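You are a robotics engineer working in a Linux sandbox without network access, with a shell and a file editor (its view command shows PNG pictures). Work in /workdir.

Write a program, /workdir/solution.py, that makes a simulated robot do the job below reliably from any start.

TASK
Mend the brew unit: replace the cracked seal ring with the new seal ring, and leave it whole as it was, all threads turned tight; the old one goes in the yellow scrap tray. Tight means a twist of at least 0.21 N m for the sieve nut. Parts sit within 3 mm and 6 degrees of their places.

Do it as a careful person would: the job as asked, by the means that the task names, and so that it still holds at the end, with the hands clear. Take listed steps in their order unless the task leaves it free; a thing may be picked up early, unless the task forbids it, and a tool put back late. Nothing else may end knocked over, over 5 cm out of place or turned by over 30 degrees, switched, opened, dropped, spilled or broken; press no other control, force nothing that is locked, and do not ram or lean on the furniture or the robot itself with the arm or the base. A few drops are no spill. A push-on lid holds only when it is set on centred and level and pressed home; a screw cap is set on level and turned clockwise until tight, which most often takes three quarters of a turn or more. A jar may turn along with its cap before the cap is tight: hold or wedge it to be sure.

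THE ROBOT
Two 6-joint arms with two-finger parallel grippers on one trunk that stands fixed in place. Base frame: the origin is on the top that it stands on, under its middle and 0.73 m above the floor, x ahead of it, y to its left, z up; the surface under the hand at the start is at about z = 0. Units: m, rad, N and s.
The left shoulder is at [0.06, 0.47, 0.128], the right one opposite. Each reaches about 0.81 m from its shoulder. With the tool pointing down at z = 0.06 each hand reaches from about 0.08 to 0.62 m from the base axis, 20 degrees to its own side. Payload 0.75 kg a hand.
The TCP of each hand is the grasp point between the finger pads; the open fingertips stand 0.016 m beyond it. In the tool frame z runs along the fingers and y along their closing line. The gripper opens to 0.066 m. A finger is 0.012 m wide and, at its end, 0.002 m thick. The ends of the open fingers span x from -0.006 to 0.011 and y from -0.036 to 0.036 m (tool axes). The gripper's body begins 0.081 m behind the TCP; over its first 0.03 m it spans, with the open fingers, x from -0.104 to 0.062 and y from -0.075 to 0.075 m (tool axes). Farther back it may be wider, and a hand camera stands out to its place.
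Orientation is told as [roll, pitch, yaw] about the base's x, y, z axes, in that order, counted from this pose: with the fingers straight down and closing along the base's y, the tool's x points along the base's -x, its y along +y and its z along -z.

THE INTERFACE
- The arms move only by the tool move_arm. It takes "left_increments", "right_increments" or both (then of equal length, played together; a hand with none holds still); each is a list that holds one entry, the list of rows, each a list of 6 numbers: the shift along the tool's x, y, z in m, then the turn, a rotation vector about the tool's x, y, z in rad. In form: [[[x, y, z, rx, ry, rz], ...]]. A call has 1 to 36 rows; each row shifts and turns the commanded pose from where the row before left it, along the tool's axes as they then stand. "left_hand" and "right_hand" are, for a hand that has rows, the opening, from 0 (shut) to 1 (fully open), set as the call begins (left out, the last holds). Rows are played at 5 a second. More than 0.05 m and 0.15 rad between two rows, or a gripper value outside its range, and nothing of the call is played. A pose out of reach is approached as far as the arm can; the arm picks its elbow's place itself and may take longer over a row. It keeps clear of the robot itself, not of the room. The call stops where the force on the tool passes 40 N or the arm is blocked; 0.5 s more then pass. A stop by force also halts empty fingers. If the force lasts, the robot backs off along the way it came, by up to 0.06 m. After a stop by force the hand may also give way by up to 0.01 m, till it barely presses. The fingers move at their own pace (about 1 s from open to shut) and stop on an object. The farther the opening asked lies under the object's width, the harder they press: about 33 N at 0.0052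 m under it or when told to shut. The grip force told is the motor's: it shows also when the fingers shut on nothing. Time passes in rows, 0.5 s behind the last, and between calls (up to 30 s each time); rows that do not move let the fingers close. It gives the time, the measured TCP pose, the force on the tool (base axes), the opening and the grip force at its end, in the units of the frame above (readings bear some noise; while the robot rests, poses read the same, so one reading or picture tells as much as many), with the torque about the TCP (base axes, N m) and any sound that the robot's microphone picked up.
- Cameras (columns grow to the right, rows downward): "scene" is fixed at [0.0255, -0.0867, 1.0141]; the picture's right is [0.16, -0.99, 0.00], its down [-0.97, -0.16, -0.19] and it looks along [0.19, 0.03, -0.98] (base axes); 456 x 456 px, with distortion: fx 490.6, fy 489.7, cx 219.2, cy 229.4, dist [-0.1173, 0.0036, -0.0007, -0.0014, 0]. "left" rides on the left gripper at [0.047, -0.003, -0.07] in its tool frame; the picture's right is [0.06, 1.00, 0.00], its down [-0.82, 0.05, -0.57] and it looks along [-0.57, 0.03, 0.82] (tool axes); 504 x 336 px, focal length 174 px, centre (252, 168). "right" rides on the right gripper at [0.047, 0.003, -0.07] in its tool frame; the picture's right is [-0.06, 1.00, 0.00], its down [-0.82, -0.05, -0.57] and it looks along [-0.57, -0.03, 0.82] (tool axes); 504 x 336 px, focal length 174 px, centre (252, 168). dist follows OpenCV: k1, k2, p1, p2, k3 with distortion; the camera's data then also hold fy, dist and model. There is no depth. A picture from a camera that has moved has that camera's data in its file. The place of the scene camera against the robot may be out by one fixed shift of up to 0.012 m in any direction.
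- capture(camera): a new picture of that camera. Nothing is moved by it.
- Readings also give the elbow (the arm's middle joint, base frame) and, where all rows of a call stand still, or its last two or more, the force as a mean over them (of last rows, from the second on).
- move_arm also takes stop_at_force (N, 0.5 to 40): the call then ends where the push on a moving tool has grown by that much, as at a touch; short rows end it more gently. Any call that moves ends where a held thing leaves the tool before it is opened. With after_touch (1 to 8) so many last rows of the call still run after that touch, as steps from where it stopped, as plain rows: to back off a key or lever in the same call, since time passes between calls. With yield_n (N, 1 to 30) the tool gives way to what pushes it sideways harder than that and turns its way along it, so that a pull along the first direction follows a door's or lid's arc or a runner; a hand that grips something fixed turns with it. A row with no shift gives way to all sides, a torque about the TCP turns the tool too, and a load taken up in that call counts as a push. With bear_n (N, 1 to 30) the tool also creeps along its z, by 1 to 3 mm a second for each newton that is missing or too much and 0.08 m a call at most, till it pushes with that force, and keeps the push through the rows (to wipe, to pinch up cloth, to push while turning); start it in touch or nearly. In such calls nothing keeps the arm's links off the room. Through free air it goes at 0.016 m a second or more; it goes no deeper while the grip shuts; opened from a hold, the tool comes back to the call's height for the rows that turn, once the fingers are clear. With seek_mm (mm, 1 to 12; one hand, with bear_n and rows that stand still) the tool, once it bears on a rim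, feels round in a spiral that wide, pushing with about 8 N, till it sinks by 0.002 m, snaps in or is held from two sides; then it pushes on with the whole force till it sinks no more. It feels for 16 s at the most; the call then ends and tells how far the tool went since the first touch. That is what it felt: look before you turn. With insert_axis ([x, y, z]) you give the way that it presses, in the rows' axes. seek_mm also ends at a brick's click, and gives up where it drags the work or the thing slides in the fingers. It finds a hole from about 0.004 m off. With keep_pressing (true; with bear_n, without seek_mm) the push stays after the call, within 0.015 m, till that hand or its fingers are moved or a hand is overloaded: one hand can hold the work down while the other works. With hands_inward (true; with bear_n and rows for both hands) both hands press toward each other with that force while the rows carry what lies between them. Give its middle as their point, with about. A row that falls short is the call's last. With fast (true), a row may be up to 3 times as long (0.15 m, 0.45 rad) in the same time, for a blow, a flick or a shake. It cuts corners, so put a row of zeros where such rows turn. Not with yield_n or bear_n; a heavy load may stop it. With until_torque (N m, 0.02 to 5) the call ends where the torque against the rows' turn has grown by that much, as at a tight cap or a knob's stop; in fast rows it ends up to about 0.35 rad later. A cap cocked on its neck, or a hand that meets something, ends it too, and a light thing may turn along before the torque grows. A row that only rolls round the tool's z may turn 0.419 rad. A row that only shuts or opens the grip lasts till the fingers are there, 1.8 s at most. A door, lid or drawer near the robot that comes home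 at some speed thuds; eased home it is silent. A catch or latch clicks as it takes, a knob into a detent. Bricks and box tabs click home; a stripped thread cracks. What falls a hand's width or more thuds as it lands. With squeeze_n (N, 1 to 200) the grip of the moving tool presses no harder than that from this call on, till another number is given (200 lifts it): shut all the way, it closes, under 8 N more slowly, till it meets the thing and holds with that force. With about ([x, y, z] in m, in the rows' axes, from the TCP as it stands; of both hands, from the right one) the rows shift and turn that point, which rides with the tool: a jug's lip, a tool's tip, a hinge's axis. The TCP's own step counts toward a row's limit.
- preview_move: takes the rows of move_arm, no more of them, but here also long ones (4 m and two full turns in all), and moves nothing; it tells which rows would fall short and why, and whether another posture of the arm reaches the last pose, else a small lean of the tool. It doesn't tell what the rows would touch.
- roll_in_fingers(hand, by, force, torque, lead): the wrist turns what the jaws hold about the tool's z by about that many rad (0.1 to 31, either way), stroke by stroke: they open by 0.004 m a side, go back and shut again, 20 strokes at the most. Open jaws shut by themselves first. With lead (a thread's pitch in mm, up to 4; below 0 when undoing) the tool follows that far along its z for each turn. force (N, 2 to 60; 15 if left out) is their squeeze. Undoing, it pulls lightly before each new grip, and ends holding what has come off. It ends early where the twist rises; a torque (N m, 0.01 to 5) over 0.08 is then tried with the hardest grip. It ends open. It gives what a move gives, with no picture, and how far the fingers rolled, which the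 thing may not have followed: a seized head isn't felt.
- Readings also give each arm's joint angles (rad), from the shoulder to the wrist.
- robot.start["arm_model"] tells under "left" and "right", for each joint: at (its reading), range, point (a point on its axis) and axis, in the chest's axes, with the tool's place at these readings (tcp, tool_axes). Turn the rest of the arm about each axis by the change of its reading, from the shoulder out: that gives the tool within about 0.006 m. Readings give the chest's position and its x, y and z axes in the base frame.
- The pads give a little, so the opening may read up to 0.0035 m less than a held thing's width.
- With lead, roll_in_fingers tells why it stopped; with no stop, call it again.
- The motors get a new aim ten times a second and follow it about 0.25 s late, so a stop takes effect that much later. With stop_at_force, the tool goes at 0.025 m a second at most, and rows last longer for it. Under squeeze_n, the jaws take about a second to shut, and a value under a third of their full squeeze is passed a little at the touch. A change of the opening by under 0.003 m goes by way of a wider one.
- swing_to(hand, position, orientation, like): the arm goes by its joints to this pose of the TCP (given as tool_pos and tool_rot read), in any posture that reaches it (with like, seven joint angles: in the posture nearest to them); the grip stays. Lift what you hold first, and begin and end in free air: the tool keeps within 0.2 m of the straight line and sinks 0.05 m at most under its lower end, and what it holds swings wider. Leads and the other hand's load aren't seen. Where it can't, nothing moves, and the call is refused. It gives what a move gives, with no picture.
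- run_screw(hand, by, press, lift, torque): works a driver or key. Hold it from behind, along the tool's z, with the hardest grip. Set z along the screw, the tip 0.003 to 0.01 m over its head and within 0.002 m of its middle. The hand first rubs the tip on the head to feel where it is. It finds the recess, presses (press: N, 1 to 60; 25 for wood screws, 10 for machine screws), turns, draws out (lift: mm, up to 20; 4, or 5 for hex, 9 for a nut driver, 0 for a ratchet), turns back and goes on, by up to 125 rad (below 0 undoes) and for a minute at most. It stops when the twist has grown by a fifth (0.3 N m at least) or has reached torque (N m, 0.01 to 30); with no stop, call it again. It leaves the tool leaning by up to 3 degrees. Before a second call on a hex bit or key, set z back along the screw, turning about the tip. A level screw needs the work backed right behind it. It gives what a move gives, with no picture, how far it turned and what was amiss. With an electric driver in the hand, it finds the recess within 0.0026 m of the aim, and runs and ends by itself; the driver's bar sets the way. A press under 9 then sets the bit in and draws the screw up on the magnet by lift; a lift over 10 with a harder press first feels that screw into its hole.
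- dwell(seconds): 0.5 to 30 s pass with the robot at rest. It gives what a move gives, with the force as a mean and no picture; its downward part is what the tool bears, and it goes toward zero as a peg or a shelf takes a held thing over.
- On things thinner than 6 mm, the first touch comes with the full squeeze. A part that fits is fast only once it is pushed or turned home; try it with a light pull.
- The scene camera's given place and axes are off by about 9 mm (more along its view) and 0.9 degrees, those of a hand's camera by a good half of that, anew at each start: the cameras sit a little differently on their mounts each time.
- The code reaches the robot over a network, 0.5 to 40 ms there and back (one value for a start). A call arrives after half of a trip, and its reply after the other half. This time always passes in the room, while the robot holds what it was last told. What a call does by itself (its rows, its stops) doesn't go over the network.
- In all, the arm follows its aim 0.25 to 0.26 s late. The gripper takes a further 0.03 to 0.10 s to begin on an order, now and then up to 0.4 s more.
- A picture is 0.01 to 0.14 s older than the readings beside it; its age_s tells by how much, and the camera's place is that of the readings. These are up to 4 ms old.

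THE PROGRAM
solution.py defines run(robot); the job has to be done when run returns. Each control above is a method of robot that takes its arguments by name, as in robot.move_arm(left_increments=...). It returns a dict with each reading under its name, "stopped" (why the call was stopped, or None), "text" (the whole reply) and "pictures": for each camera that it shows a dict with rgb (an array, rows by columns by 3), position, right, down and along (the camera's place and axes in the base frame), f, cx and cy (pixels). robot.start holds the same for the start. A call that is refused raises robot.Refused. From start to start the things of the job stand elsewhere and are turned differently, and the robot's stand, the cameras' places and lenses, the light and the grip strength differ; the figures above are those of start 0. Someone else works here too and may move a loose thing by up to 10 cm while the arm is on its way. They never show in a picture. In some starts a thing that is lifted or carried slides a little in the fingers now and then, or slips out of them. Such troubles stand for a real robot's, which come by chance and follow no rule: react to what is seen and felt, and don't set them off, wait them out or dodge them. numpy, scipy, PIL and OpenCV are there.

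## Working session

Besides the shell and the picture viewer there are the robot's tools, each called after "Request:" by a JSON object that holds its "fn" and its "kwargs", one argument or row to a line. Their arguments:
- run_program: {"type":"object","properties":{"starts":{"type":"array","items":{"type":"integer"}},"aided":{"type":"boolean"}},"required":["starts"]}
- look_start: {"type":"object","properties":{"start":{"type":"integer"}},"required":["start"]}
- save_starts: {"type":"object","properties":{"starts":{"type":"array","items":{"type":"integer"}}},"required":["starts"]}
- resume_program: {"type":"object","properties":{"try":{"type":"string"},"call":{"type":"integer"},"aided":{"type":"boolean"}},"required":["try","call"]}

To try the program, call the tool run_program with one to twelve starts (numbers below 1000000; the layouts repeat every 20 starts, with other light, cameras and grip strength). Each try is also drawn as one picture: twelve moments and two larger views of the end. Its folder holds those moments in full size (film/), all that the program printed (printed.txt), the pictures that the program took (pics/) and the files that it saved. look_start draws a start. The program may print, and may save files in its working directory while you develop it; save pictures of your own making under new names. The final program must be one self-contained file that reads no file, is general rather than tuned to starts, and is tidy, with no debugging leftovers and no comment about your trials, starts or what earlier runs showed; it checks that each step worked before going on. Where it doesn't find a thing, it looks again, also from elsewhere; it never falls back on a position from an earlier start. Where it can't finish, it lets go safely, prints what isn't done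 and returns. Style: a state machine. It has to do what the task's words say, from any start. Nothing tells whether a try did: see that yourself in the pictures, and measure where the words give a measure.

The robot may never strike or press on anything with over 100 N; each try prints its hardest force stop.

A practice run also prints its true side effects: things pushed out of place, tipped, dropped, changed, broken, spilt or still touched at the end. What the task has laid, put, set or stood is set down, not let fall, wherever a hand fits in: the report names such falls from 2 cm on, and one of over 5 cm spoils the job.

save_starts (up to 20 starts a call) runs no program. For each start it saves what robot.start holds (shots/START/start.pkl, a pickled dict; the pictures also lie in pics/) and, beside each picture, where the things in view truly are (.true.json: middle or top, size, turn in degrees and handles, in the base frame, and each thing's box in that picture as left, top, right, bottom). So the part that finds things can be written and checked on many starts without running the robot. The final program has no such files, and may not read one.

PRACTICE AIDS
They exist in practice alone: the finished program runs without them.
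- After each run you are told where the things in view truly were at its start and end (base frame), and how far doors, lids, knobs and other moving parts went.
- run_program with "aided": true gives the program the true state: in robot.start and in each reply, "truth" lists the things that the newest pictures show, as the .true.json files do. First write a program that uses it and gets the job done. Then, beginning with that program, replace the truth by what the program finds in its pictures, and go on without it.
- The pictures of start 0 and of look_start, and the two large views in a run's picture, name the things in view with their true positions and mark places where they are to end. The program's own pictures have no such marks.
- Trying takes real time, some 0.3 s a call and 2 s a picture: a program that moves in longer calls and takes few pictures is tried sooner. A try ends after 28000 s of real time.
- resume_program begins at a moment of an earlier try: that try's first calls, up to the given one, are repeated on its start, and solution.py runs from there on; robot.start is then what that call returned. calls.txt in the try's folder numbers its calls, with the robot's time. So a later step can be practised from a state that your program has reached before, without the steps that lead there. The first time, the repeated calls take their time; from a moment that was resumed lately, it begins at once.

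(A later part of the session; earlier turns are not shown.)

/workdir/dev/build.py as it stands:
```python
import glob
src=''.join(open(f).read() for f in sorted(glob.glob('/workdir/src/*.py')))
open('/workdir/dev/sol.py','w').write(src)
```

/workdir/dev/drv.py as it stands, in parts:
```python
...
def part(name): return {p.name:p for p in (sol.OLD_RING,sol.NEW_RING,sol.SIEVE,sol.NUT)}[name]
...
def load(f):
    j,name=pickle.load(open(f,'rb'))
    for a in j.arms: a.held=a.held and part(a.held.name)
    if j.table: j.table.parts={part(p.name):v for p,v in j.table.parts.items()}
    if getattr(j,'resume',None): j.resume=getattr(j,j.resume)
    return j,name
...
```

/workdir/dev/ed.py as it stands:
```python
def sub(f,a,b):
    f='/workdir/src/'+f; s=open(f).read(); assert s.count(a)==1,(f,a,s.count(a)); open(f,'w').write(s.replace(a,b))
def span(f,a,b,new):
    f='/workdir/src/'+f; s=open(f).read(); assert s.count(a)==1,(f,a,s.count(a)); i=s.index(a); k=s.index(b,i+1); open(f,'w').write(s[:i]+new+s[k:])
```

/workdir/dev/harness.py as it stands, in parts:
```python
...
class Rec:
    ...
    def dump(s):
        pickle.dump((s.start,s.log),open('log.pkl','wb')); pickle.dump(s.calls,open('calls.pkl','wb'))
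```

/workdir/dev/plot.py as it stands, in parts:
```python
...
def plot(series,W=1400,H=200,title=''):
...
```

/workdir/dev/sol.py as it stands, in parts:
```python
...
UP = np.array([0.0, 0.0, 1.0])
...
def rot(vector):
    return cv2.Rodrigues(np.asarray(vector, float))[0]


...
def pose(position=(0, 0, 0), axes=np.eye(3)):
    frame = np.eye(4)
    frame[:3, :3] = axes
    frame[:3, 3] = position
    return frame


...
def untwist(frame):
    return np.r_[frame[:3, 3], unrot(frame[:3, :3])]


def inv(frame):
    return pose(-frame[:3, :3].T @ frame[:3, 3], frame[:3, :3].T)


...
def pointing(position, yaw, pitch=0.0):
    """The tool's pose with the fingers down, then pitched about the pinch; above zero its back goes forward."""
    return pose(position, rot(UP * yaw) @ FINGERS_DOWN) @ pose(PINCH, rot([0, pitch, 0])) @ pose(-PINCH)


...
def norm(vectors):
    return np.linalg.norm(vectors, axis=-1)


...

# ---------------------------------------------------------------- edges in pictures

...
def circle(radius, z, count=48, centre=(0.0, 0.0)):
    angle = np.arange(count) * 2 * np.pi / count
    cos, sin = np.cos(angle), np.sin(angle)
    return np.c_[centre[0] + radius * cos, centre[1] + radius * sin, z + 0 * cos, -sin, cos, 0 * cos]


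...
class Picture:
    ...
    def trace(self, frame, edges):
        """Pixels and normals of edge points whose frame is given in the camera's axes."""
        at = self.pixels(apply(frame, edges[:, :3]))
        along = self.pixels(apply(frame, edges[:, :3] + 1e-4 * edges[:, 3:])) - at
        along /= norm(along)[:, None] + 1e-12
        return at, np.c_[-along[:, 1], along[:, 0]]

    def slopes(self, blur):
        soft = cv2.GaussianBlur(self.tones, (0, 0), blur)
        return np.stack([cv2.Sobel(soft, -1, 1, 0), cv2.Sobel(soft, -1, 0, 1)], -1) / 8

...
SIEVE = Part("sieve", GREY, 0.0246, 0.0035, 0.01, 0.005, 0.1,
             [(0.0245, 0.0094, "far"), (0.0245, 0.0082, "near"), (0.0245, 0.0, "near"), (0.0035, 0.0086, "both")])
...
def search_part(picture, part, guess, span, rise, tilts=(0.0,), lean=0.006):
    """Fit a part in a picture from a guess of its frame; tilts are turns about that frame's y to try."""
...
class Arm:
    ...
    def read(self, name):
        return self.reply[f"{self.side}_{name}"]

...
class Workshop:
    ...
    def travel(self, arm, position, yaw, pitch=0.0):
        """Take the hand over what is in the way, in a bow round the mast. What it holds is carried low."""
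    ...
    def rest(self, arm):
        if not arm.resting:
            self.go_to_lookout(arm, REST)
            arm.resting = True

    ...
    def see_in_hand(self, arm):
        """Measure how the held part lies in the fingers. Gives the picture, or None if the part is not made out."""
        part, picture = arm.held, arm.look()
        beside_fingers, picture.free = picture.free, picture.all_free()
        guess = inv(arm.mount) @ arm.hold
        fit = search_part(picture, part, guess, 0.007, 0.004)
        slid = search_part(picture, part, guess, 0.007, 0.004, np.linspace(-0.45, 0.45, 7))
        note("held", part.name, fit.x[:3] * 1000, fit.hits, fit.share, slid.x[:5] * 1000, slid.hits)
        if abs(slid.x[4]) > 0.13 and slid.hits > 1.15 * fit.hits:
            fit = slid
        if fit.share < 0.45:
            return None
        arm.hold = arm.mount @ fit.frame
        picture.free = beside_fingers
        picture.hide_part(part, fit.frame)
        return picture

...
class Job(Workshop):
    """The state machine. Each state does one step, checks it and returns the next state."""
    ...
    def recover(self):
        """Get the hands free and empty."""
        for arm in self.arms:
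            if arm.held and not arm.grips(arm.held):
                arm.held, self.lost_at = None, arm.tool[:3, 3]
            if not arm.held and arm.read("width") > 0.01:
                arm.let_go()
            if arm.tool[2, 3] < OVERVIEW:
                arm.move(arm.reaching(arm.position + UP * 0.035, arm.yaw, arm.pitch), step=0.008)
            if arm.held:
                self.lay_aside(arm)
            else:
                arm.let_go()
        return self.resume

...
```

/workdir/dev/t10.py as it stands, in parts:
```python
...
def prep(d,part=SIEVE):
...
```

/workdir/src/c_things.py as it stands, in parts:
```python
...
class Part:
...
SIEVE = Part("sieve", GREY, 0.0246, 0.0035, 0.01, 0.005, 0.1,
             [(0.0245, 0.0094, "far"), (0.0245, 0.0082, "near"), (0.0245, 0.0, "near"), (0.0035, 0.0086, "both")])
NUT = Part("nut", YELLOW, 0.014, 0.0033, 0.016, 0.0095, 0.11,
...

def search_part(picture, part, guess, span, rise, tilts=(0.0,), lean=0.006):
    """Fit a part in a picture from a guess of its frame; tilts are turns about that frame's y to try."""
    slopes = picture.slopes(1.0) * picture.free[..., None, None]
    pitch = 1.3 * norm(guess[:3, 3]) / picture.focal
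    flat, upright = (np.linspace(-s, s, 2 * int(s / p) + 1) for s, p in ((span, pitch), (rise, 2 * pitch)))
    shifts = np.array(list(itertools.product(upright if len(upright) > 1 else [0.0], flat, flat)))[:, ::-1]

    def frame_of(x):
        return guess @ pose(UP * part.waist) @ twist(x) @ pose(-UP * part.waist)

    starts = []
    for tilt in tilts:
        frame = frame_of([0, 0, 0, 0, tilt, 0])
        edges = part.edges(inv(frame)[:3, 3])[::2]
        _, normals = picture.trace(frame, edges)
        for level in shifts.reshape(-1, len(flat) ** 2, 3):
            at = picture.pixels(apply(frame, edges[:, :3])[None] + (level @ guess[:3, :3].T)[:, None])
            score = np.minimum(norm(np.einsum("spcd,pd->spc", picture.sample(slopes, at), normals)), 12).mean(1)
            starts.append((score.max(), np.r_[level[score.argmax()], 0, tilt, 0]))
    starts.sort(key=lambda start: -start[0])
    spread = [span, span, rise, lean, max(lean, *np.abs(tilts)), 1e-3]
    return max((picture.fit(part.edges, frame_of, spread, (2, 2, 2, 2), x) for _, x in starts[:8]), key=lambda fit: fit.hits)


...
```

View /tmp/s.png

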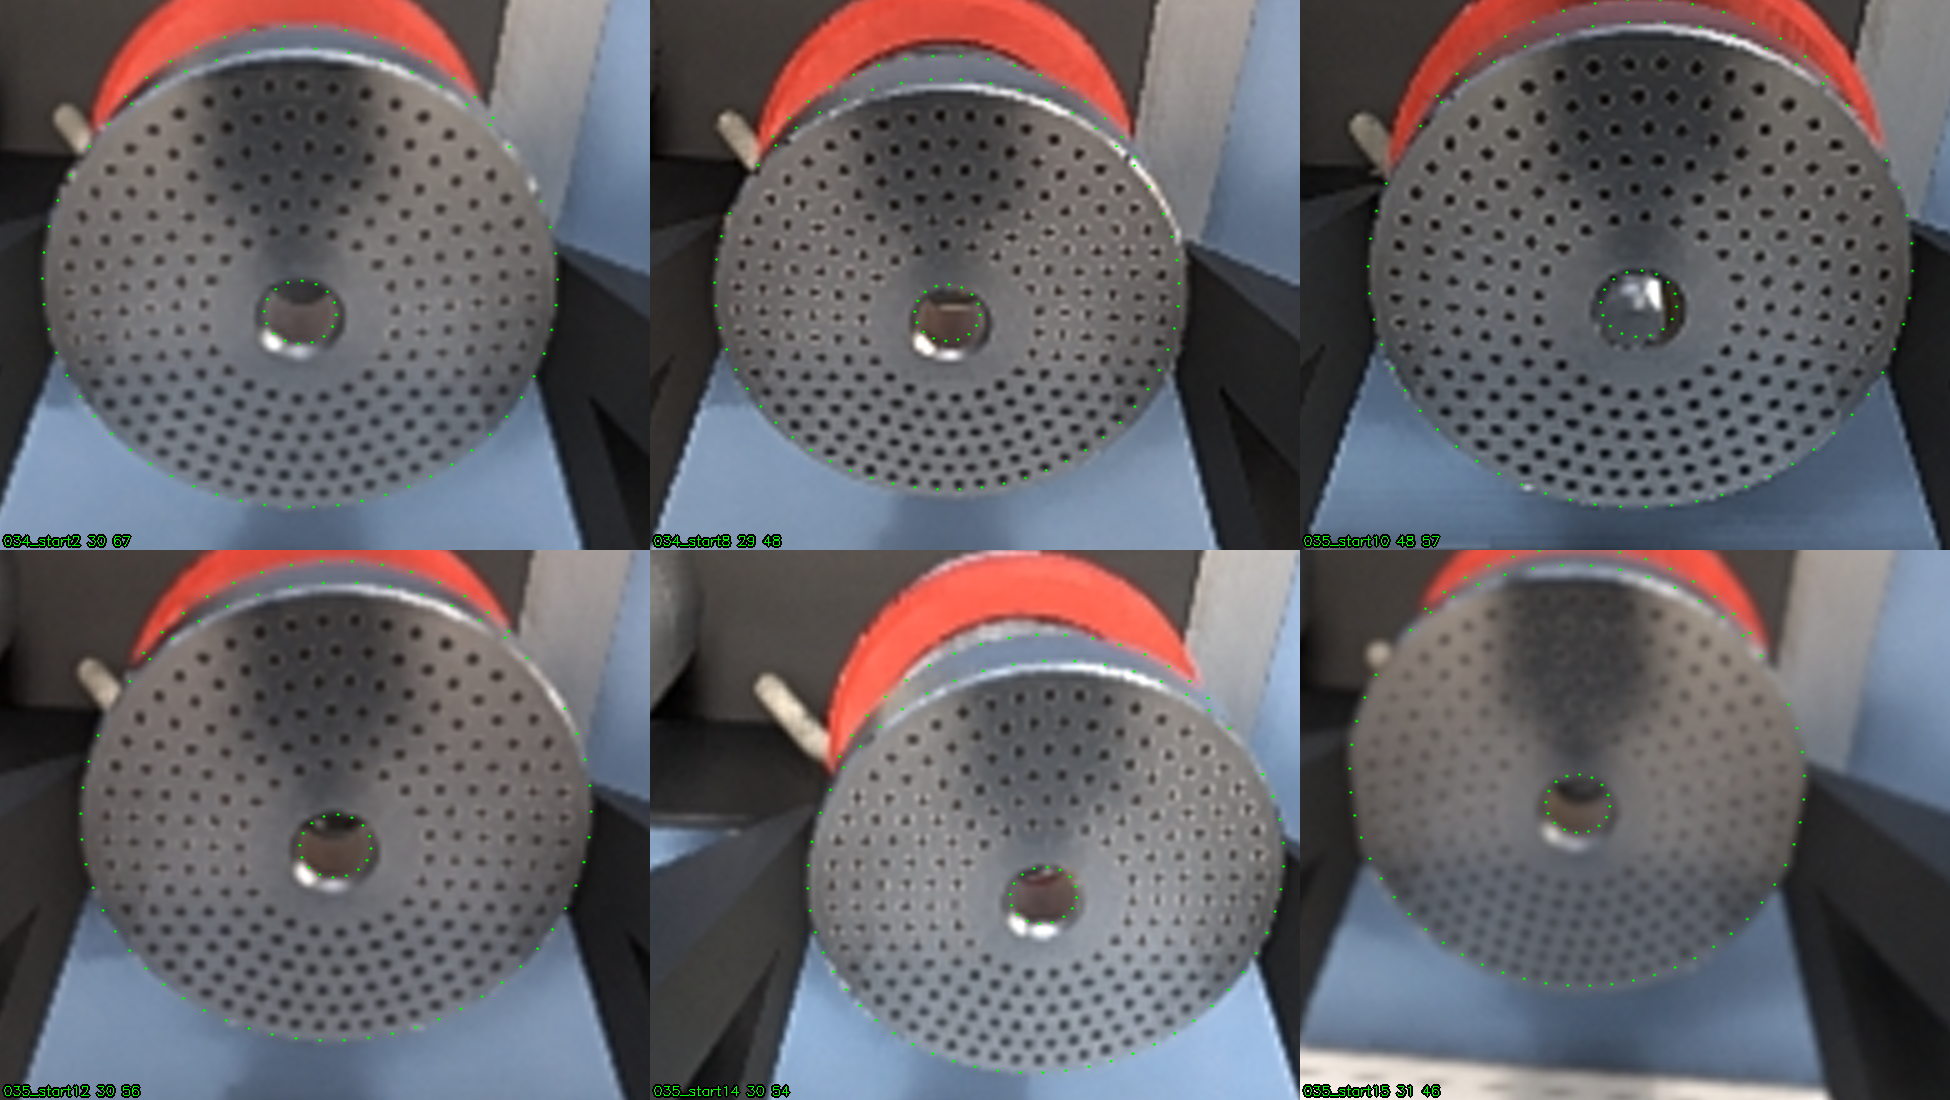

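```bash
cd /workdir/dev; cat > t11.py <<'E'
from t10 import *
import matplotlib; matplotlib.use('Agg'); import matplotlib.pyplot as plt
P=[]
for d in D:
    if d['t']['tilt']>1: continue
    p,fr=prep(d); f=search_part(p,SIEVE,fr@pose([0.0003,0,0]),0.001,0.0004); P.append((p,f.frame))
print(len(P))
rs=np.arange(0.002,0.028,0.0001); fig,ax=plt.subplots(4,1,figsize=(14,11))
for a,(name,lo,hi) in zip(ax,[('near',0.85,1.1),('near side',0.3,0.85),('side',-0.4,0.3),('far',-1.1,-0.4)]):
    M=[]
    for p,fr in P:
        eye=inv(fr)[:3,3]; S=p.slopes(0.3); row=[]
        for r in rs:
            e=circle(r,0.0098,120); c=e[:,:2]@eye[:2]/r/norm(eye[:2]); e=e[(c>lo)&(c<=hi)]
            at,n=p.trace(fr,e); g=np.stack([cv2.remap(S[...,k],at[None].astype(np.float32),None,cv2.INTER_CUBIC)[0] for k in (0,1)],-1)
            row.append(np.median(norm(np.einsum('pcd,pd->pc',g,n))))
        M.append(row)
    M=np.array(M)
    for q in (20,50,80): a.plot(rs*1000,np.percentile(M,q,0))
    a.set_title(name); a.set_xticks(range(2,28)); a.grid()
plt.tight_layout(); plt.savefig('/tmp/s.png',dpi=80)
E
python3 t11.py
```

```text
Traceback (most recent call last):
  File "/workdir/dev/t11.py", line 2, in <module>
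    import matplotlib; matplotlib.use('Agg'); import matplotlib.pyplot as plt
    ^^^^^^^^^^^^^^^^^
ModuleNotFoundError: No module named 'matplotlib'
```

View /tmp/s.png

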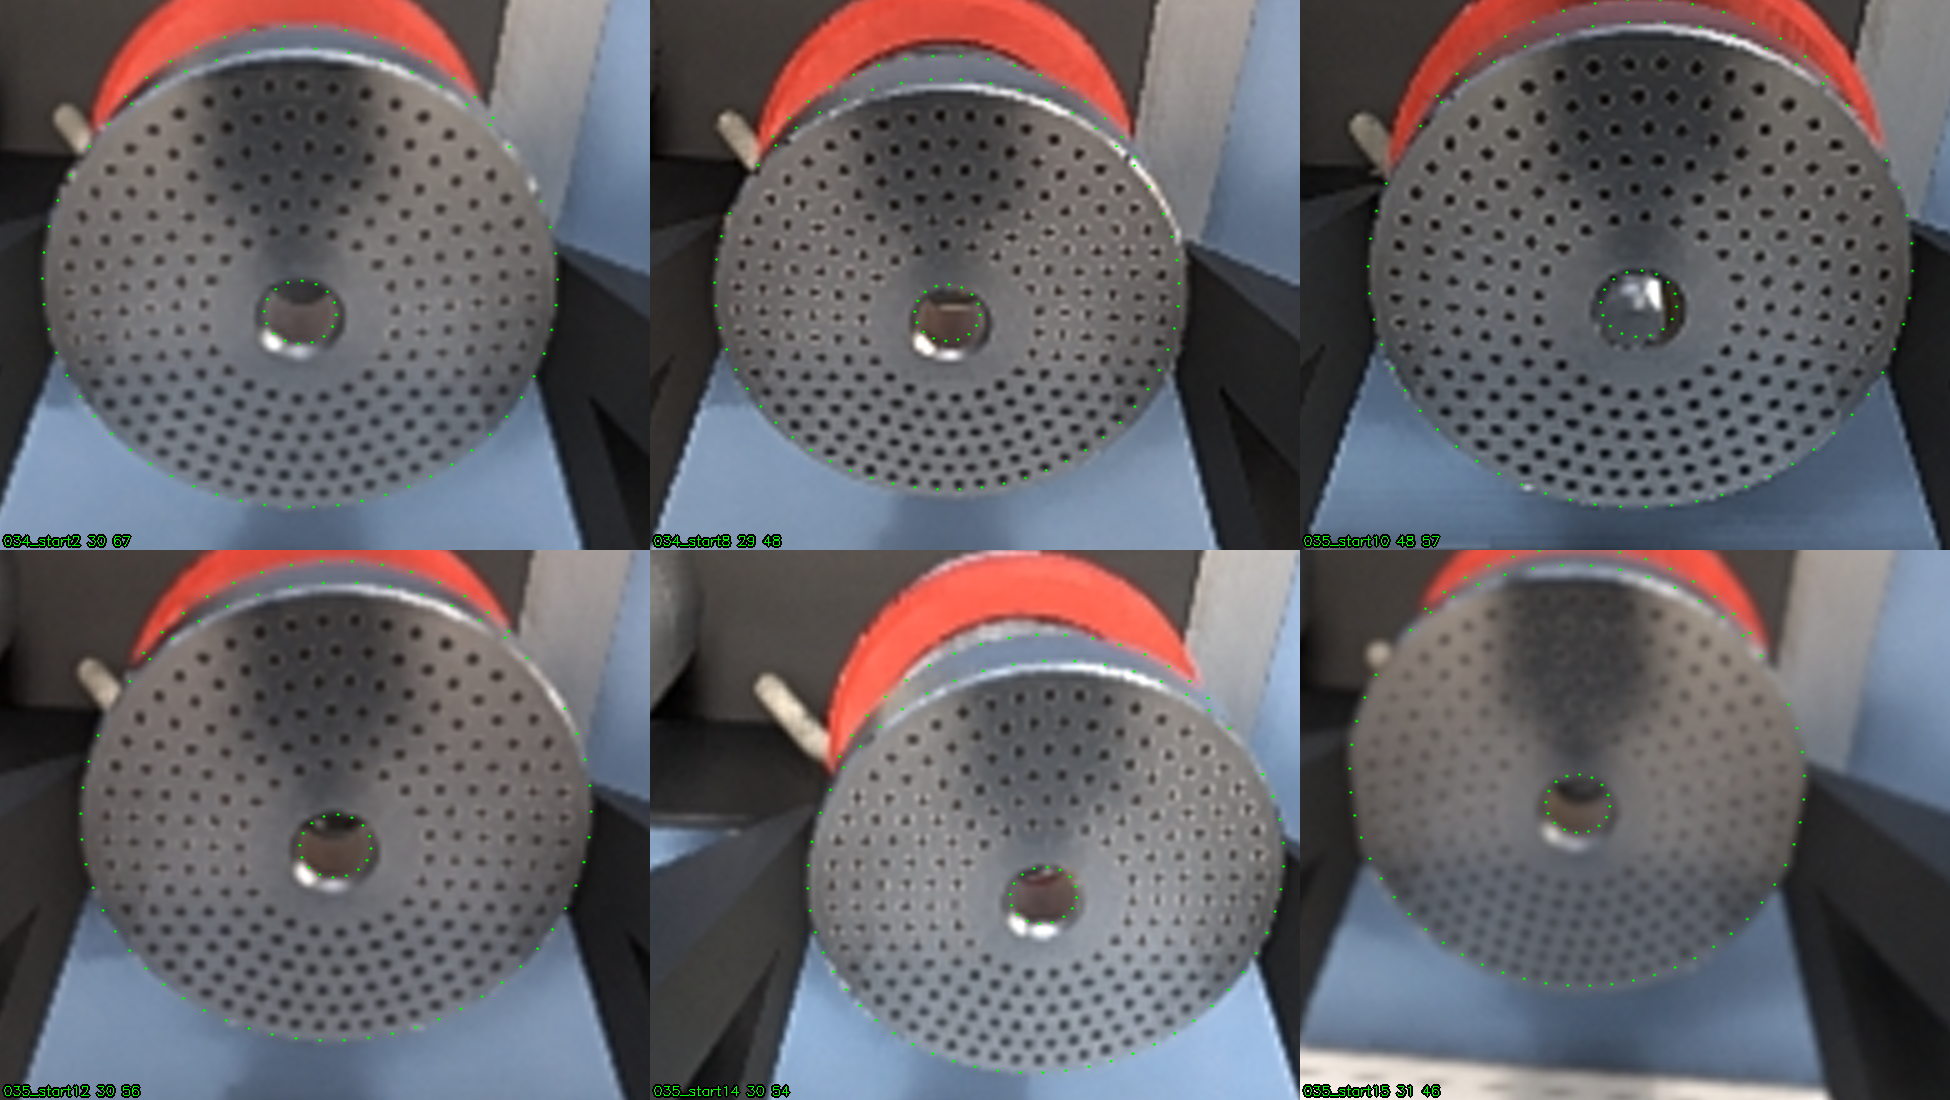

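```bash
cd /workdir/dev; cat > t11.py <<'E'
from t10 import *
P=[]
for d in D:
    if d['t']['tilt']>1: continue
    p,fr=prep(d); f=search_part(p,SIEVE,fr@pose([0.0003,0,0]),0.001,0.0004); P.append((p,f.frame))
print(len(P))
rs=np.arange(0.002,0.028,0.0001)
for (name,lo,hi) in [('near',0.85,1.1),('near side',0.5,0.85),('side',-0.3,0.4),('far',-1.1,-0.4)]:
    M=[]
    for p,fr in P:
        eye=inv(fr)[:3,3]; S=p.slopes(0.3); row=[]
        for r in rs:
            e=circle(r,0.0098,120); c=e[:,:2]@eye[:2]/r/norm(eye[:2]); e=e[(c>lo)&(c<=hi)]
            at,n=p.trace(fr,e); g=np.stack([cv2.remap(S[...,k],at[None].astype(np.float32),None,cv2.INTER_CUBIC)[0] for k in (0,1)],-1)
            row.append(np.median(norm(np.einsum('pcd,pd->pc',g,n))))
        M.append(row)
    m=np.median(M,0); print(name,[(round(rs[k]*1000,1),round(m[k],1)) for k in range(2,len(m)-2) if m[k]==m[k-2:k+3].max() and m[k]>3])
E
python3 t11.py | sed 's/np.float[0-9]*//g'
```

```text
90
near [((3.1), (14.2)), ((3.9), (27.9)), ((8.7), (6.9)), ((9.6), (8.5)), ((11.3), (9.9)), ((12.2), (6.4)), ((13.9), (10.8)), ((14.7), (7.7)), ((16.4), (6.1)), ((17.3), (6.1)), ((19.0), (7.3)), ((19.8), (9.6)), ((21.5), (8.9)), ((22.3), (10.1)), ((24.0), (57.8)), ((24.9), (38.1)), ((26.3), (16.3)), ((26.7), (16.1))]
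near side [((2.7), (7.8)), ((4.2), (30.0)), ((8.8), (10.1)), ((9.6), (10.0)), ((11.3), (10.5)), ((12.2), (9.4)), ((13.9), (10.0)), ((14.8), (9.5)), ((16.5), (7.3)), ((17.1), (7.9)), ((19.0), (10.3)), ((19.8), (11.3)), ((21.5), (12.0)), ((22.3), (12.8)), ((24.2), (20.2)), ((24.9), (26.1)), ((26.6), (10.2)), ((27.6), (6.0))]
side [((3.4), (16.2)), ((4.3), (32.0)), ((8.8), (11.8)), ((9.8), (11.5)), ((11.3), (11.1)), ((12.3), (10.8)), ((13.8), (12.5)), ((14.8), (9.0)), ((16.4), (11.6)), ((17.4), (7.8)), ((19.0), (12.5)), ((19.9), (8.6)), ((21.5), (12.3)), ((22.5), (6.1)), ((24.4), (50.4))]
far [((2.9), (62.6)), ((4.3), (36.6)), ((8.7), (16.2)), ((10.0), (16.9)), ((11.3), (17.1)), ((12.5), (19.0)), ((13.9), (18.4)), ((15.0), (20.2)), ((16.4), (17.5)), ((17.5), (17.7)), ((18.9), (19.0)), ((20.2), (18.6)), ((21.4), (18.4)), ((22.8), (19.3)), ((24.3), (13.8))]
```

```bash
cd /workdir/dev; cat t8.py; cat t4.py | head -40; cat > t12.py <<'E'
from t10 import *
from multiprocessing import Pool
base=[(0.0245, 0.0094, "far"), (0.0245, 0.0082, "near"), (0.0245, 0.0, "near")]
V={'old':base+[(0.0035, 0.0086, "both")],
   'A':base+[(0.024,0.0098,'near'),(0.0035, 0.0086, "both")],
   'B':base+[(0.024,0.0098,'near'),(0.0035, 0.0086, "far"),(0.0042,0.0099,'both')],
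   'C':base+[(0.0035, 0.0086, "both"),(0.0042,0.0099,'both')],
   'D':[base[0],base[2],(0.024,0.0098,'near'),(0.0035, 0.0086, "both"),(0.0042,0.0099,'both')],
   'E':base+[(0.024,0.0098,'near'),(0.0035, 0.0086, "both"),(0.0042,0.0099,'both')],
   }
def one(d):
    p,fr=prep(d); out=[]
    for k,v in V.items():
        SIEVE.rims=v
        f=search_part(p,SIEVE,fr,0.007,0.004); s=search_part(p,SIEVE,fr,0.007,0.004,np.linspace(-0.45,0.45,7))
        out.append([*f.x[:3]*1000,f.share,*s.x[:3]*1000,s.x[4]*100,s.hits/f.hits*100])
    return out
R=np.array(Pool().map(one,[d for d in D if d['t']['tilt']<=1]))
np.set_printoptions(precision=2)
for n,k in enumerate(V):
    r=R[:,n]; print(k,'bad',(norm(r[:,:3])>1.8).sum(),(norm(r[:,4:7])>1.8).sum(),'tilt>.05',(abs(r[:,7])>5).sum(),'false slid',((abs(r[:,7])>13)&(r[:,8]>115)).sum(),'med',np.median(r,0),'sd',r.std(0)[:4],'minshare',r[:,3].min())
E
python3 t12.py; nproc
```

```text
from rp import *
import sol,time,sys
V='-v' in sys.argv
sol.note=lambda *w: V and print('      ',*[round(float(x),2) if isinstance(x,float) else x for x in w])
for run,part,idx in (('034_start9',SIEVE,range(31,38)),('034_start7',NEW_RING,range(23,28)),('033_start9',NUT,range(13,22)),('033_start9',SIEVE,range(2,11))):
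  j,log,pic=openrun(run); j.table.refuted=[]
  for i in idx:
    a,p=pic(i); t=time.time(); F=j.table.locate(p,part)
    print(i,part.name,round(a.tool[2,3],2),None if F is None else (part.middle(F)*1000,(F[:3,2]*100).round()),round(time.time()-t,1))
from rp import *
import sol,sys
data=[]
for run in ['032_start9']+[d.split('/')[-1] for d in sorted(glob.glob('/workdir/runs/03[01]_start*'))]:
    try: j,log,pic=openrun(run)
    except Exception as e: continue
    for i,l in enumerate(log):
        t=truth(l,NUT)
        if not t or t['centre'][2]>0.02: continue
        try: a,p=pic(i)
        except Exception: continue
        if a.tool[2,3]>0.17 or norm((a.tool[:3,3]-t['centre'])[:2])>0.04: continue
        pl=[s for s in sightings(p,NUT,0.0) if norm((s-t['centre'])[:2])<0.03]
        if pl: data.append((run,i,p,pl[0],t['tilt'],a.tool[2,3]))
        else: print('not sighted',run,i)
FL=pose(UP*NUT.height,rot([np.pi,0,0]))
ims=[]
for run,i,p,pl,t,z in data:
    u,f=(search_part(p,NUT,inv(p.camera)@pose(pl)@T,0.006,0.004) for T in (np.eye(4),FL))
    print(run,i,t,round(z,2),'up',u.hits,round(u.share,2),round((p.camera@u.frame)[2,3]*1000,1),'flip',f.hits,round(f.share,2),round((p.camera@f.frame)[2,3]*1000-16,1),round(f.hits/u.hits,2))
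    if t>90:
        c=p.pixels(f.frame[:3,3]).astype(int); ims.append(show(p,[(f.frame,NUT.edges(inv(f.frame)[:3,3]))],box=(c[0]-30,c[0]+30,c[1]-30,c[1]+30),sc=6,text=str(i)))
sheet(ims,4,'/workdir/v/s.png')
old bad 7 7 tilt>.05 42 false slid 1 med [  0.42  -0.14  -0.21   0.73   0.32  -0.16  -0.18   3.11 103.12] sd [0.41 0.33 0.83 0.07] minshare 0.5862068965517241
A bad 3 5 tilt>.05 5 false slid 0 med [  0.42  -0.15  -0.21   0.74   0.31  -0.14  -0.24   1.13 100.  ] sd [0.33 0.34 0.56 0.07] minshare 0.5643564356435643
B bad 4 2 tilt>.05 12 false slid 0 med [  0.41  -0.13  -0.16   0.73   0.3   -0.13  -0.15   0.97 100.  ] sd [0.32 0.34 0.62 0.07] minshare 0.5929203539823009
C bad 3 5 tilt>.05 42 false slid 0 med [  0.4   -0.15  -0.17   0.72   0.32  -0.15  -0.17   3.24 101.3 ] sd [0.42 0.33 0.62 0.07] minshare 0.5576923076923077
D bad 4 2 tilt>.05 9 false slid 0 med [  0.38  -0.14  -0.14   0.72   0.29  -0.15  -0.16   0.74 100.  ] sd [0.54 0.36 0.82 0.07] minshare 0.5784313725490197
E bad 2 4 tilt>.05 9 false slid 0 med [  0.4   -0.14  -0.13   0.72   0.31  -0.16  -0.15   1.   100.  ] sd [0.33 0.34 0.53 0.06] minshare 0.5702479338842975
2
```

```bash
cd /workdir/dev; cp -r ../src keep/src_039; cat > /tmp/e.py <<'E'
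import sys; sys.path.insert(0,'/workdir/dev')
from ed import *
sub('c_things.py','''             [(0.0245, 0.0094, "far"), (0.0245, 0.0082, "near"), (0.0245, 0.0, "near"), (0.0035, 0.0086, "both")])''',
'''             [(0.0245, 0.0094, "far"), (0.024, 0.0098, "near"), (0.0245, 0.0082, "near"), (0.0245, 0.0, "near"),
              (0.0042, 0.0099, "both"), (0.0035, 0.0086, "both")])''')
span('c_things.py','def search_part(','    def frame_of(x):','''def search_part(picture, part, guess, span, rise, tilts=(0.0,), lean=0.006):
    """Fit a part in a picture from a guess of its frame.

    It may be off by span along that frame's x and y and by rise along its z; tilts are turns about its y to try.
    """
    slopes = picture.slopes(1.0) * picture.free[..., None, None]
    spans = np.r_[np.broadcast_to(span, 2), rise]
    counts = (spans / [1.3, 1.3, 2.6] * picture.focal / norm(guess[:3, 3])).astype(int)
    xs, ys, zs = (np.arange(-count, count + 1) * size / max(count, 1) for size, count in zip(spans, counts))

''')
sub('c_things.py','''        for level in shifts.reshape(-1, len(flat) ** 2, 3):
''','''        for z in zs:
            level = np.array(list(itertools.product(xs, ys, [z])))
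''')
sub('c_things.py','spread = [span, span, rise, lean,','spread = [*spans, lean,')
E
python3 /tmp/e.py; python3 build.py; cat > t12.py <<'E'
from t10 import *
from multiprocessing import Pool
import drv
ALL=pickle.load(open('/tmp/held.pkl','rb'))
def one(k):
    d=ALL[k]; part=drv.part(d['part']); p,fr=prep(d,part); off=np.random.default_rng(k).normal(size=3)*[0.0007,0.0002,0.0007]; fr=fr@pose(off)
    out=[]
    for f in (search_part(p,part,fr,(0.0015,0.0005),0.0015),search_part(p,part,fr,(0.007,0.0005),0.004),search_part(p,part,fr,(0.007,0.0005),0.004,np.linspace(-0.45,0.45,7))):
        out.append([*(f.x[:3]+off)*1000,f.x[4]*100,f.hits,f.share*100])
    return out
R=np.array(Pool().map(one,range(len(ALL))))
for name in ('sieve','nut','new ring'):
    m=np.array([d['part']==name and d['t']['tilt']<=1 for d in ALL]); print(name,m.sum(),np.median(R[m],0),R[m].std(0),sep='\n')
for d,r in zip(ALL,R):
    if d['t']['tilt']>2 or norm(r[:,:3]).max()>1.8 or abs(r[2,3])>6: print(d['run'],d['i'],d['part'],d['t']['tilt'],*r)
E
python3 t12.py
```

```text
sieve
90
[[ 0.4 -0.1 -0.1  0.1 86.  72.2]
 [ 0.4 -0.1 -0.1  0.1 86.5 72.7]
 [ 0.3 -0.1 -0.2  0.7 87.  72.7]]
[[0.3 0.3 0.5 0.3 8.7 7.1]
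 [0.3 0.3 0.5 0.3 8.  6.4]
 [0.4 0.3 0.6 2.2 8.  6.5]]
nut
66
[[ 0.6 -0.1 -0.4  0.3 48.  75. ]
 [ 0.6 -0.1 -0.5  0.3 48.  76.2]
 [ 0.  -0.1  0.4  4.3 52.  81.2]]
[[0.4 0.3 0.5 0.2 4.3 6.6]
 [0.5 0.3 0.6 0.1 4.  6.3]
 [0.4 0.3 0.4 1.4 2.8 4.2]]
new ring
72
[[ 0.3  0.  -0.8  0.2 79.  76.1]
 [ 0.3  0.  -0.8  0.2 80.  76.9]
 [ 0.3 -0.  -0.4  1.1 82.  78.5]]
[[0.4 0.3 0.5 0.2 8.9 8.5]
 [0.5 0.3 0.5 0.2 7.  6.7]
 [0.4 0.4 0.6 1.9 6.8 6.4]]
034_start7 46 new ring 171 [ 0.1  0.7  2.  -0.7 52.  50.5] [ 0.1  0.7  2.  -0.6 55.  53.4] [  0.7   1.1  -0.8 -13.4  79.   79.8]
034_start7 47 new ring 175 [ 0.2  0.1 -0.9  0.3 67.  65. ] [ 0.2  0.1 -1.   0.3 68.  66. ] [ 0.2  0.  -0.3  3.9 70.  69.3]
034_start7 48 new ring 176 [ 0.4 -0.  -0.7 -0.  83.  80.6] [ 0.4 -0.  -0.7 -0.  83.  80.6] [ 0.4 -0.  -0.7 -0.3 83.  80.6]
034_start8 32 sieve 0 [ 0.4 -0.3 -0.1  0.3 78.  64.5] [ 0.4 -0.3 -0.1  0.3 78.  64.5] [ 0.3 -0.4 -0.1 10.  80.  64. ]
034_start8 36 nut 1 [ 0.8 -0.4 -1.4  0.4 47.  74.6] [ 1.  -0.4 -1.6  0.3 46.  73. ] [-0.6 -0.4  0.6  6.7 54.  84.4]
034_start8 37 nut 1 [ 0.8  0.1 -1.3  0.4 49.  77.8] [ 1.   0.1 -1.6  0.2 46.  71.9] [-0.7  0.   0.8  6.8 57.  89.1]
034_start9 28 new ring 0 [ 0.7 -0.4 -1.6  0.4 51.  48.6] [-0.1 -0.2 -0.9  0.2 71.  67. ] [-0.2 -0.2 -0.7  0.5 72.  68.6]
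035_start10 38 sieve 5 [ 1.2 -0.4 -0.7  0.4 61.  56. ] [ 1.3 -0.4 -0.8  0.4 62.  56.9] [ 0.6 -0.4 -0.   8.9 95.  80.5]
035_start10 39 sieve 5 [ 0.1 -0.1 -1.5  0.9 56.  50.9] [ 1.1 -0.4 -2.9  0.6 63.  56.8] [ 0.2 -0.1 -0.8  7.8 96.  82.1]
035_start10 40 sieve 4 [ 0.7  0.3 -1.6  0.8 64.  57.7] [ 0.7  0.3 -1.7  0.8 64.  57.1] [ 0.1  0.4 -0.7  7.4 96.  82.8]
035_start10 41 sieve 16 [-0.6 -0.  -1.  -0.1 47.  43.9] [-0.5 -0.  -3.7 -0.1 53.  50. ] [ -0.    0.3  -0.5 -26.6  72.   81.8]
035_start11 32 sieve 5 [ 0.5 -0.4 -0.4 -0.  71.  59.7] [ 0.5 -0.4 -0.4 -0.1 71.  59.7] [ 0.6 -0.4 -0.4 -8.2 88.  77.2]
035_start11 33 sieve 5 [-0.1 -0.3  0.4 -0.3 77.  64.7] [-0.1 -0.3  0.4 -0.3 78.  65.5] [-0.1 -0.3  0.5 -8.9 82.  72.6]
035_start11 34 sieve 4 [-0.9  0.4 -0.3 -0.3 71.  60.2] [-1.   0.3 -0.1 -0.2 71.  60.7] [-0.4  0.4 -0.4 -7.  91.  78.4]
035_start11 25 new ring 12 [-2.1  0.1 -1.7  0.5 42.  40.8] [-2.5  0.2 -1.2  0.4 48.  46.2] [-0.   0.1  0.1 20.2 84.  80. ]
035_start12 39 nut 1 [ 1.   0.3 -0.8  0.3 48.  76.2] [ 1.   0.3 -0.9  0.2 46.  73. ] [-0.7  0.1  1.4  6.9 55.  87.3]
035_start13 45 nut 1 [ 0.2 -0.3  0.3  0.4 43.  67.2] [-0.  -0.3  0.6  0.2 47.  73.4] [-0.5 -0.4  1.4  6.2 55.  85.9]
035_start15 32 sieve 0 [ 0.9 -0.3  0.1 -0.1 73.  62.9] [ 0.7 -0.3  0.3 -0.2 78.  66.7] [ 1.  -0.3 -0.4  8.5 76.  62.8]
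035_start15 37 nut 0 [ 0.8 -0.1 -1.5  0.3 47.  74.6] [ 0.9 -0.1 -1.6  0.3 48.  76.2] [ 0.2 -0.2 -0.4  6.8 49.  76.6]
035_start15 38 nut 0 [ 0.2 -0.1  0.   0.3 44.  69.8] [ 0.2 -0.1 -0.   0.2 44.  69.8] [-0.1 -0.2  0.6  6.8 49.  76.6]
035_start15 40 nut 0 [-0.5 -0.2  0.9  0.  40.  63.5] [ 1.1 -0.2 -0.9  0.4 43.  67.2] [-0.1 -0.3  0.8  7.5 49.  76.6]
035_start15 24 new ring 1 [ 1.4  0.3 -1.2  0.3 81.  77.9] [ 1.5  0.2 -1.3  0.3 85.  81.7] [ 1.3  0.2 -0.8  2.5 75.  72.1]
035_start15 25 new ring 1 [ 0.3  0.3 -0.8  0.  63.  60.6] [ 1.6  0.5 -2.2  0.  72.  69.9] [ 0.6  0.5 -1.4 -1.9 77.  74. ]
035_start15 26 new ring 1 [ 0.2  0.3 -0.8  0.2 60.  57.7] [ 0.9  0.6 -1.8 -0.1 66.  63.5] [ 1.1  0.6 -2.3 -2.1 74.  70.5]
035_start16 30 sieve 1 [ 0.6 -0.1  0.2  0.5 81.  65.9] [ 0.6 -0.1  0.3  0.5 84.  68.3] [-0.1 -0.2  0.7  6.4 88.  70.4]
035_start16 37 nut 0 [ 0.1 -0.4 -0.4 -0.1 43.  67.2] [ 1.5 -0.7 -1.9  0.5 44.  68.8] [ 0.3 -0.7 -0.3  6.2 51.  79.7]
035_start16 38 nut 0 [ 0.7 -0.1 -1.1  0.3 41.  64.1] [ 1.6 -0.3 -2.   0.4 45.  71.4] [ 0.  -0.2 -0.1  6.3 50.  78.1]
035_start16 25 new ring 1 [ 1.2 -0.1 -1.7  0.3 79.  76.7] [ 1.2 -0.1 -1.7  0.3 80.  77.7] [ 0.9 -0.1 -1.2  2.2 79.  75.2]
035_start16 26 new ring 0 [ 0.5  0.1 -1.9 -0.1 70.  68. ] [ 0.5  0.1 -1.9 -0.1 69.  67. ] [ 0.6  0.1 -2.1 -0.8 71.  68.9]
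035_start17 42 nut 1 [ 0.3 -0.2 -0.5  0.2 39.  60.9] [ 0.4 -0.3 -0.5  0.3 42.  65.6] [-0.3 -0.3  0.5  6.4 49.  75.4]
035_start17 44 nut 0 [ 0.3 -0.1  0.2  0.2 39.  60.9] [ 0.3 -0.1  0.1  0.2 40.  62.5] [-0.2 -0.3  1.   6.  54.  83.1]
035_start17 29 new ring 0 [ 1.4  0.2 -1.8  0.5 53.  50.5] [ 1.   0.3 -1.5  0.6 59.  55.7] [-0.3 -0.3  0.3  4.3 65.  61.9]
035_start18 35 sieve 1 [ 0.2 -0.8 -0.2  0.5 74.  69.2] [ 0.3 -0.8 -0.2  0.5 73.  68.2] [ 0.7  0.5 -3.2  3.3 54.  50. ]
035_start18 38 nut 1 [ 0.7 -0.6  0.2  0.2 41.  66.1] [ 1.5 -0.5 -0.8  0.4 45.  72.6] [ 0.8 -0.6  0.1  4.5 48.  77.4]
035_start18 24 new ring 12 [ 0.1 -0.2 -2.2  0.3 41.  39.8] [-2.3 -0.4 -1.1  0.4 45.  45.5] [ 0.5 -0.4 -0.1 20.3 78.  75.7]
035_start18 28 new ring 8 [ 0.8 -0.   0.4 -0.3 45.  42.9] [ 2.8 -0.2 -1.3  0.3 47.  44.3] [ 0.5 -0.1 -0.1 12.6 57.  55.3]
039_start20 31 new ring 0 [ 1.  -0.4 -1.3  0.3 77.  74. ] [ 1.1 -0.4 -1.5  0.2 77.  73.3] [ 0.4 -0.7 -0.1  3.5 85.  81. ]
039_start20 32 new ring 1 [ 0.8 -0.1 -1.2 -0.3 86.  81.9] [ 0.8 -0.1 -1.3 -0.3 87.  82.9] [ 0.9 -0.1 -1.6 -1.8 86.  83.5]
039_start21 33 sieve 1 [ 0.8 -0.2 -2.2  0.7 73.  60.3] [ 0.6 -0.3 -0.9 -0.  77.  64.2] [ 0.6 -0.3 -1.   1.1 78.  64.5]
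039_start21 35 sieve 1 [-0.7  0.1 -1.7  0.2 65.  54.2] [-0.1 -0.1 -1.4  0.1 68.  56.2] [-0.4 -0.1 -1.4  3.5 74.  60.2]
039_start21 39 sieve 1 [ 1.  -0.5 -1.2  0.2 78.  66.1] [ 1.  -0.5 -1.2  0.2 78.  66.1] [ 0.9 -0.4 -2.1  4.2 78.  62.9]
039_start21 41 sieve 1 [ 1.  -0.3 -1.3  0.1 72.  60. ] [ 1.3 -0.2 -2.6  0.5 73.  60.3] [ 0.9 -0.3 -1.7  3.3 79.  64.8]
039_start21 43 sieve 1 [ 0.5 -0.5 -1.2  0.2 74.  61.2] [ 0.4 -0.5 -0.5 -0.  76.  62.8] [ 0.5 -0.5 -1.9  3.2 74.  60.7]
039_start21 26 new ring 12 [ 1.1  0.   1.2  0.1 34.  33. ] [-1.9  0.2 -1.5  0.4 69.  67. ] [ 4.   0.5 -2.7 30.3 87.  81.3]
039_start23 24 new ring 1 [ 0.8  0.3 -1.7  0.5 65.  61.3] [ 1.   0.5 -2.   0.5 78.  73.6] [ 0.3  0.2 -0.3  5.8 80.  77.7]
039_start25 39 new ring 2 [ 1.2  0.1 -1.9 -0.  83.  79.8] [ 1.2  0.1 -1.9 -0.  84.  80.8] [ 1.2  0.1 -1.9  0.1 84.  81.6]
039_start27 43 nut 1 [ 0.5 -0.4 -0.   0.1 40.  64.5] [ 1.3 -0.1 -1.1  0.1 41.  65.1] [ 0.7 -0.6  0.   7.3 50.  78.1]
039_start27 31 new ring 179 [ 0.9 -0.3 -1.3  0.3 82.  79.6] [ 0.9 -0.3 -1.4  0.2 84.  81.6] [ 0.8 -0.3 -1.1  1.9 78.  75.7]
039_start27 32 new ring 180 [ 0.5  0.3 -1.3 -0.1 77.  74.8] [ 0.5  0.3 -1.3 -0.1 81.  78.6] [ 0.5  0.3 -1.2 -0.1 80.  77.7]
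039_start27 33 new ring 180 [ 1.2  0.3 -2.  -0.1 77.  74.8] [ 1.2  0.3 -2.  -0.1 78.  75.7] [ 1.2  0.3 -2.1 -0.7 83.  80.6]
039_start27 34 new ring 179 [ 0.2  0.2 -1.6  0.4 63.  61.2] [ 0.2  0.3 -1.7  0.3 64.  62.1] [-0.1  0.1 -1.   2.3 71.  68.9]
```

```bash
cd /workdir/dev; cat > /tmp/e.py <<'E'
import sys; sys.path.insert(0,'/workdir/dev')
from ed import *
sub('e_job.py','''        fit = search_part(picture, part, guess, 0.007, 0.004)
        slid = search_part(picture, part, guess, 0.007, 0.004, np.linspace(-0.45, 0.45, 7))
''','''        fit, slid = (search_part(picture, part, guess, (0.007, 0.0005), 0.004, tilts)
                     for tilts in ([0.0], np.linspace(-0.45, 0.45, 7)))
''')
sub('e_job.py','if abs(slid.x[4]) > 0.13 and','if abs(slid.x[4]) * part.radius > 0.0016 and')
sub('e_job.py','if not arm.held and arm.read("width") > 0.01:','if not arm.held and arm.read("width") > 0.003:')
E
python3 /tmp/e.py; python3 build.py; cat > /workdir/solution.py <<'E'
import sys; sys.path.insert(0,'/workdir/dev')
from sol import *
import pickle
def run(robot):
    j=Job(robot); a=j.arms[0]; out=[]
    j.rest(j.arms[1]); b=-0.6; d=rot(UP*b)[:,0]; S=a.chain.shoulder*[1,1,0]
    j.travel(a,S+0.3*d+UP*0.29,b)
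    for r in (0.08,0.11,0.14,0.17,0.2,0.23,0.26,0.3):
        for turn in (0,0.5,1,1.5,2,2.5,-1.5):
            for pitch in (-0.8,-0.4,0,0.4,0.8):
                P=[a.tool,pointing(S+0.35*d+UP*0.15,b+turn,0),pointing(S+0.35*d+UP*0.02,b+turn,pitch),pointing(S+r*d+UP*0.02,b+turn,pitch)]
                rows=[untwist(inv(p)@q).tolist() for p,q in zip(P,P[1:])]
                try: rep=robot.preview_move(left_increments=[rows])
                except Exception as e: rep={'text':repr(e)}
                out.append((r,turn,pitch,{k:v for k,v in rep.items() if k!='pictures'}))
    pickle.dump((out,a.chain,a.q),open('prev.pkl','wb'))
    print(out[0][3]); print(out[-3][3])
E
```

```text
(no output)
```

Request:
{"fn": "run_program", "kwargs": {
  "starts": [0],
  "aided": true
}}

```text
start 0: the program ran to its end; ended at 16 s after 282 calls; force stops 0; side effects: none; picture: runs/040_start0/film.png
truly, at the start (base frame, m): new seal ring middle [0.178, -0.146, 0.004], turned 31.0 degrees; shower sieve middle [0.26, 0.09, 0.105], turned -90.0 degrees; sieve nut middle [0.26, 0.09, 0.118], turned -90.0 degrees; cracked seal ring middle [0.26, 0.09, 0.096], turned -90.0 degrees; yellow scrap tray top [0.299, -0.226, 0.004], turned -71.0 degrees; scrap tray middle [0.299, -0.226, 0.013], turned -71.0 degrees; leaflet middle [0.547, 0.077, 0.133], turned -86.0 degrees
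truly, at the end (base frame, m): new seal ring middle [0.178, -0.146, 0.004], turned 31.0 degrees; shower sieve middle [0.26, 0.09, 0.105], turned -90.0 degrees; sieve nut middle [0.26, 0.09, 0.118], turned -90.0 degrees; cracked seal ring middle [0.26, 0.09, 0.096], turned -90.0 degrees; yellow scrap tray top [0.299, -0.226, 0.004], turned -71.0 degrees; scrap tray middle [0.299, -0.226, 0.013], turned -71.0 degrees; leaflet middle [0.547, 0.077, 0.133], turned -86.0 degrees; notepad middle [0.52, 0.52, 0.004], turned -83.0 degrees
by 0.151 m and 0.0 rad; no clear posture reaches the last pose from here)", 'left hand would fall short': "row 3 (row 3: the arm would meet the robot's body; short by 0.151 m and 0.0 rad; no clear posture reaches the last pose from here)", 'truth': [{'name': 'new seal ring', 'centre': [0.178, -0.146, 0.004], 'size': [0.054, 0.054, 0.008], 'yaw': 31.0, 'tilt': 0, 'foot_top_z': [0.0, 0.008]}, {'name': 'shower sieve', 'centre': [0.26, 0.09, 0.105], 'size': [0.049, 0.047, 0.01], 'yaw': -90.0, 'tilt': 0, 'foot_top_z': [0.1, 0.11]}, {'name': 'sieve nut', 'centre': [0.26, 0.09, 0.118], 'size': [0.028, 0.027, 0.016], 'yaw': -90.0, 'tilt': 0, 'foot_top_z': [0.11, 0.126]}, {'name': 'cracked seal ring', 'centre': [0.26, 0.09, 0.096], 'size': [0.054, 0.054, 0.008], 'yaw': -90.0, 'tilt': 0, 'foot_top_z': [0.092, 0.1]}, {'name': 'yellow scrap tray', 'top': [0.299, -0.226, 0.004], 'size': [0.124, 0.094], 'yaw': -71.0}, {'name': 'scrap tray', 'centre': [0.299, -0.226, 0.013], 'size': [0.13, 0.1, 0.025], 'yaw': -71.0, 'tilt': 0, 'foot_top_z': [0.0, 0.025]}, {'name': 'leaflet', 'centre': [0.547, 0.077, 0.133], 'size': [0.42, 0.193, 0.265], 'yaw': -86.0, 'tilt': 0, 'foot_top_z': [0.0, 0.265]}, {'name': 'notepad', 'centre': [0.52, 0.52, 0.004], 'size': [0.21,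 0.297, 0.008], 'yaw': -83.0, 'tilt': 0, 'foot_top_z': [0.0, 0.008]}]}
{'stopped': None, 'text': 'every row is in reach', 'every row is in reach': '', 'truth': [{'name': 'new seal ring', 'centre': [0.178, -0.146, 0.004], 'size': [0.054, 0.054, 0.008], 'yaw': 31.0, 'tilt': 0, 'foot_top_z': [0.0, 0.008]}, {'name': 'shower sieve', 'centre': [0.26, 0.09, 0.105], 'size': [0.049, 0.047, 0.01], 'yaw': -90.0, 'tilt': 0, 'foot_top_z': [0.1, 0.11]}, {'name': 'sieve nut', 'centre': [0.26, 0.09, 0.118], 'size': [0.028, 0.027, 0.016], 'yaw': -90.0, 'tilt': 0, 'foot_top_z': [0.11, 0.126]}, {'name': 'cracked seal ring', 'centre': [0.26, 0.09, 0.096], 'size': [0.054, 0.054, 0.008], 'yaw': -90.0, 'tilt': 0, 'foot_top_z': [0.092, 0.1]}, {'name': 'yellow scrap tray', 'top': [0.299, -0.226, 0.004], 'size': [0.124, 0.094], 'yaw': -71.0}, {'name': 'scrap tray', 'centre': [0.299, -0.226, 0.013], 'size': [0.13, 0.1, 0.025], 'yaw': -71.0, 'tilt': 0, 'foot_top_z': [0.0, 0.025]}, {'name': 'leaflet', 'centre': [0.547, 0.077, 0.133], 'size': [0.42, 0.193, 0.265], 'yaw': -86.0, 'tilt': 0, 'foot_top_z': [0.0, 0.265]}, {'name': 'notepad', 'centre': [0.52, 0.52, 0.004], 'size': [0.21, 0.297, 0.008], 'yaw': -83.0, 'tilt': 0, 'foot_top_z': [0.0, 0.008]}]}
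```

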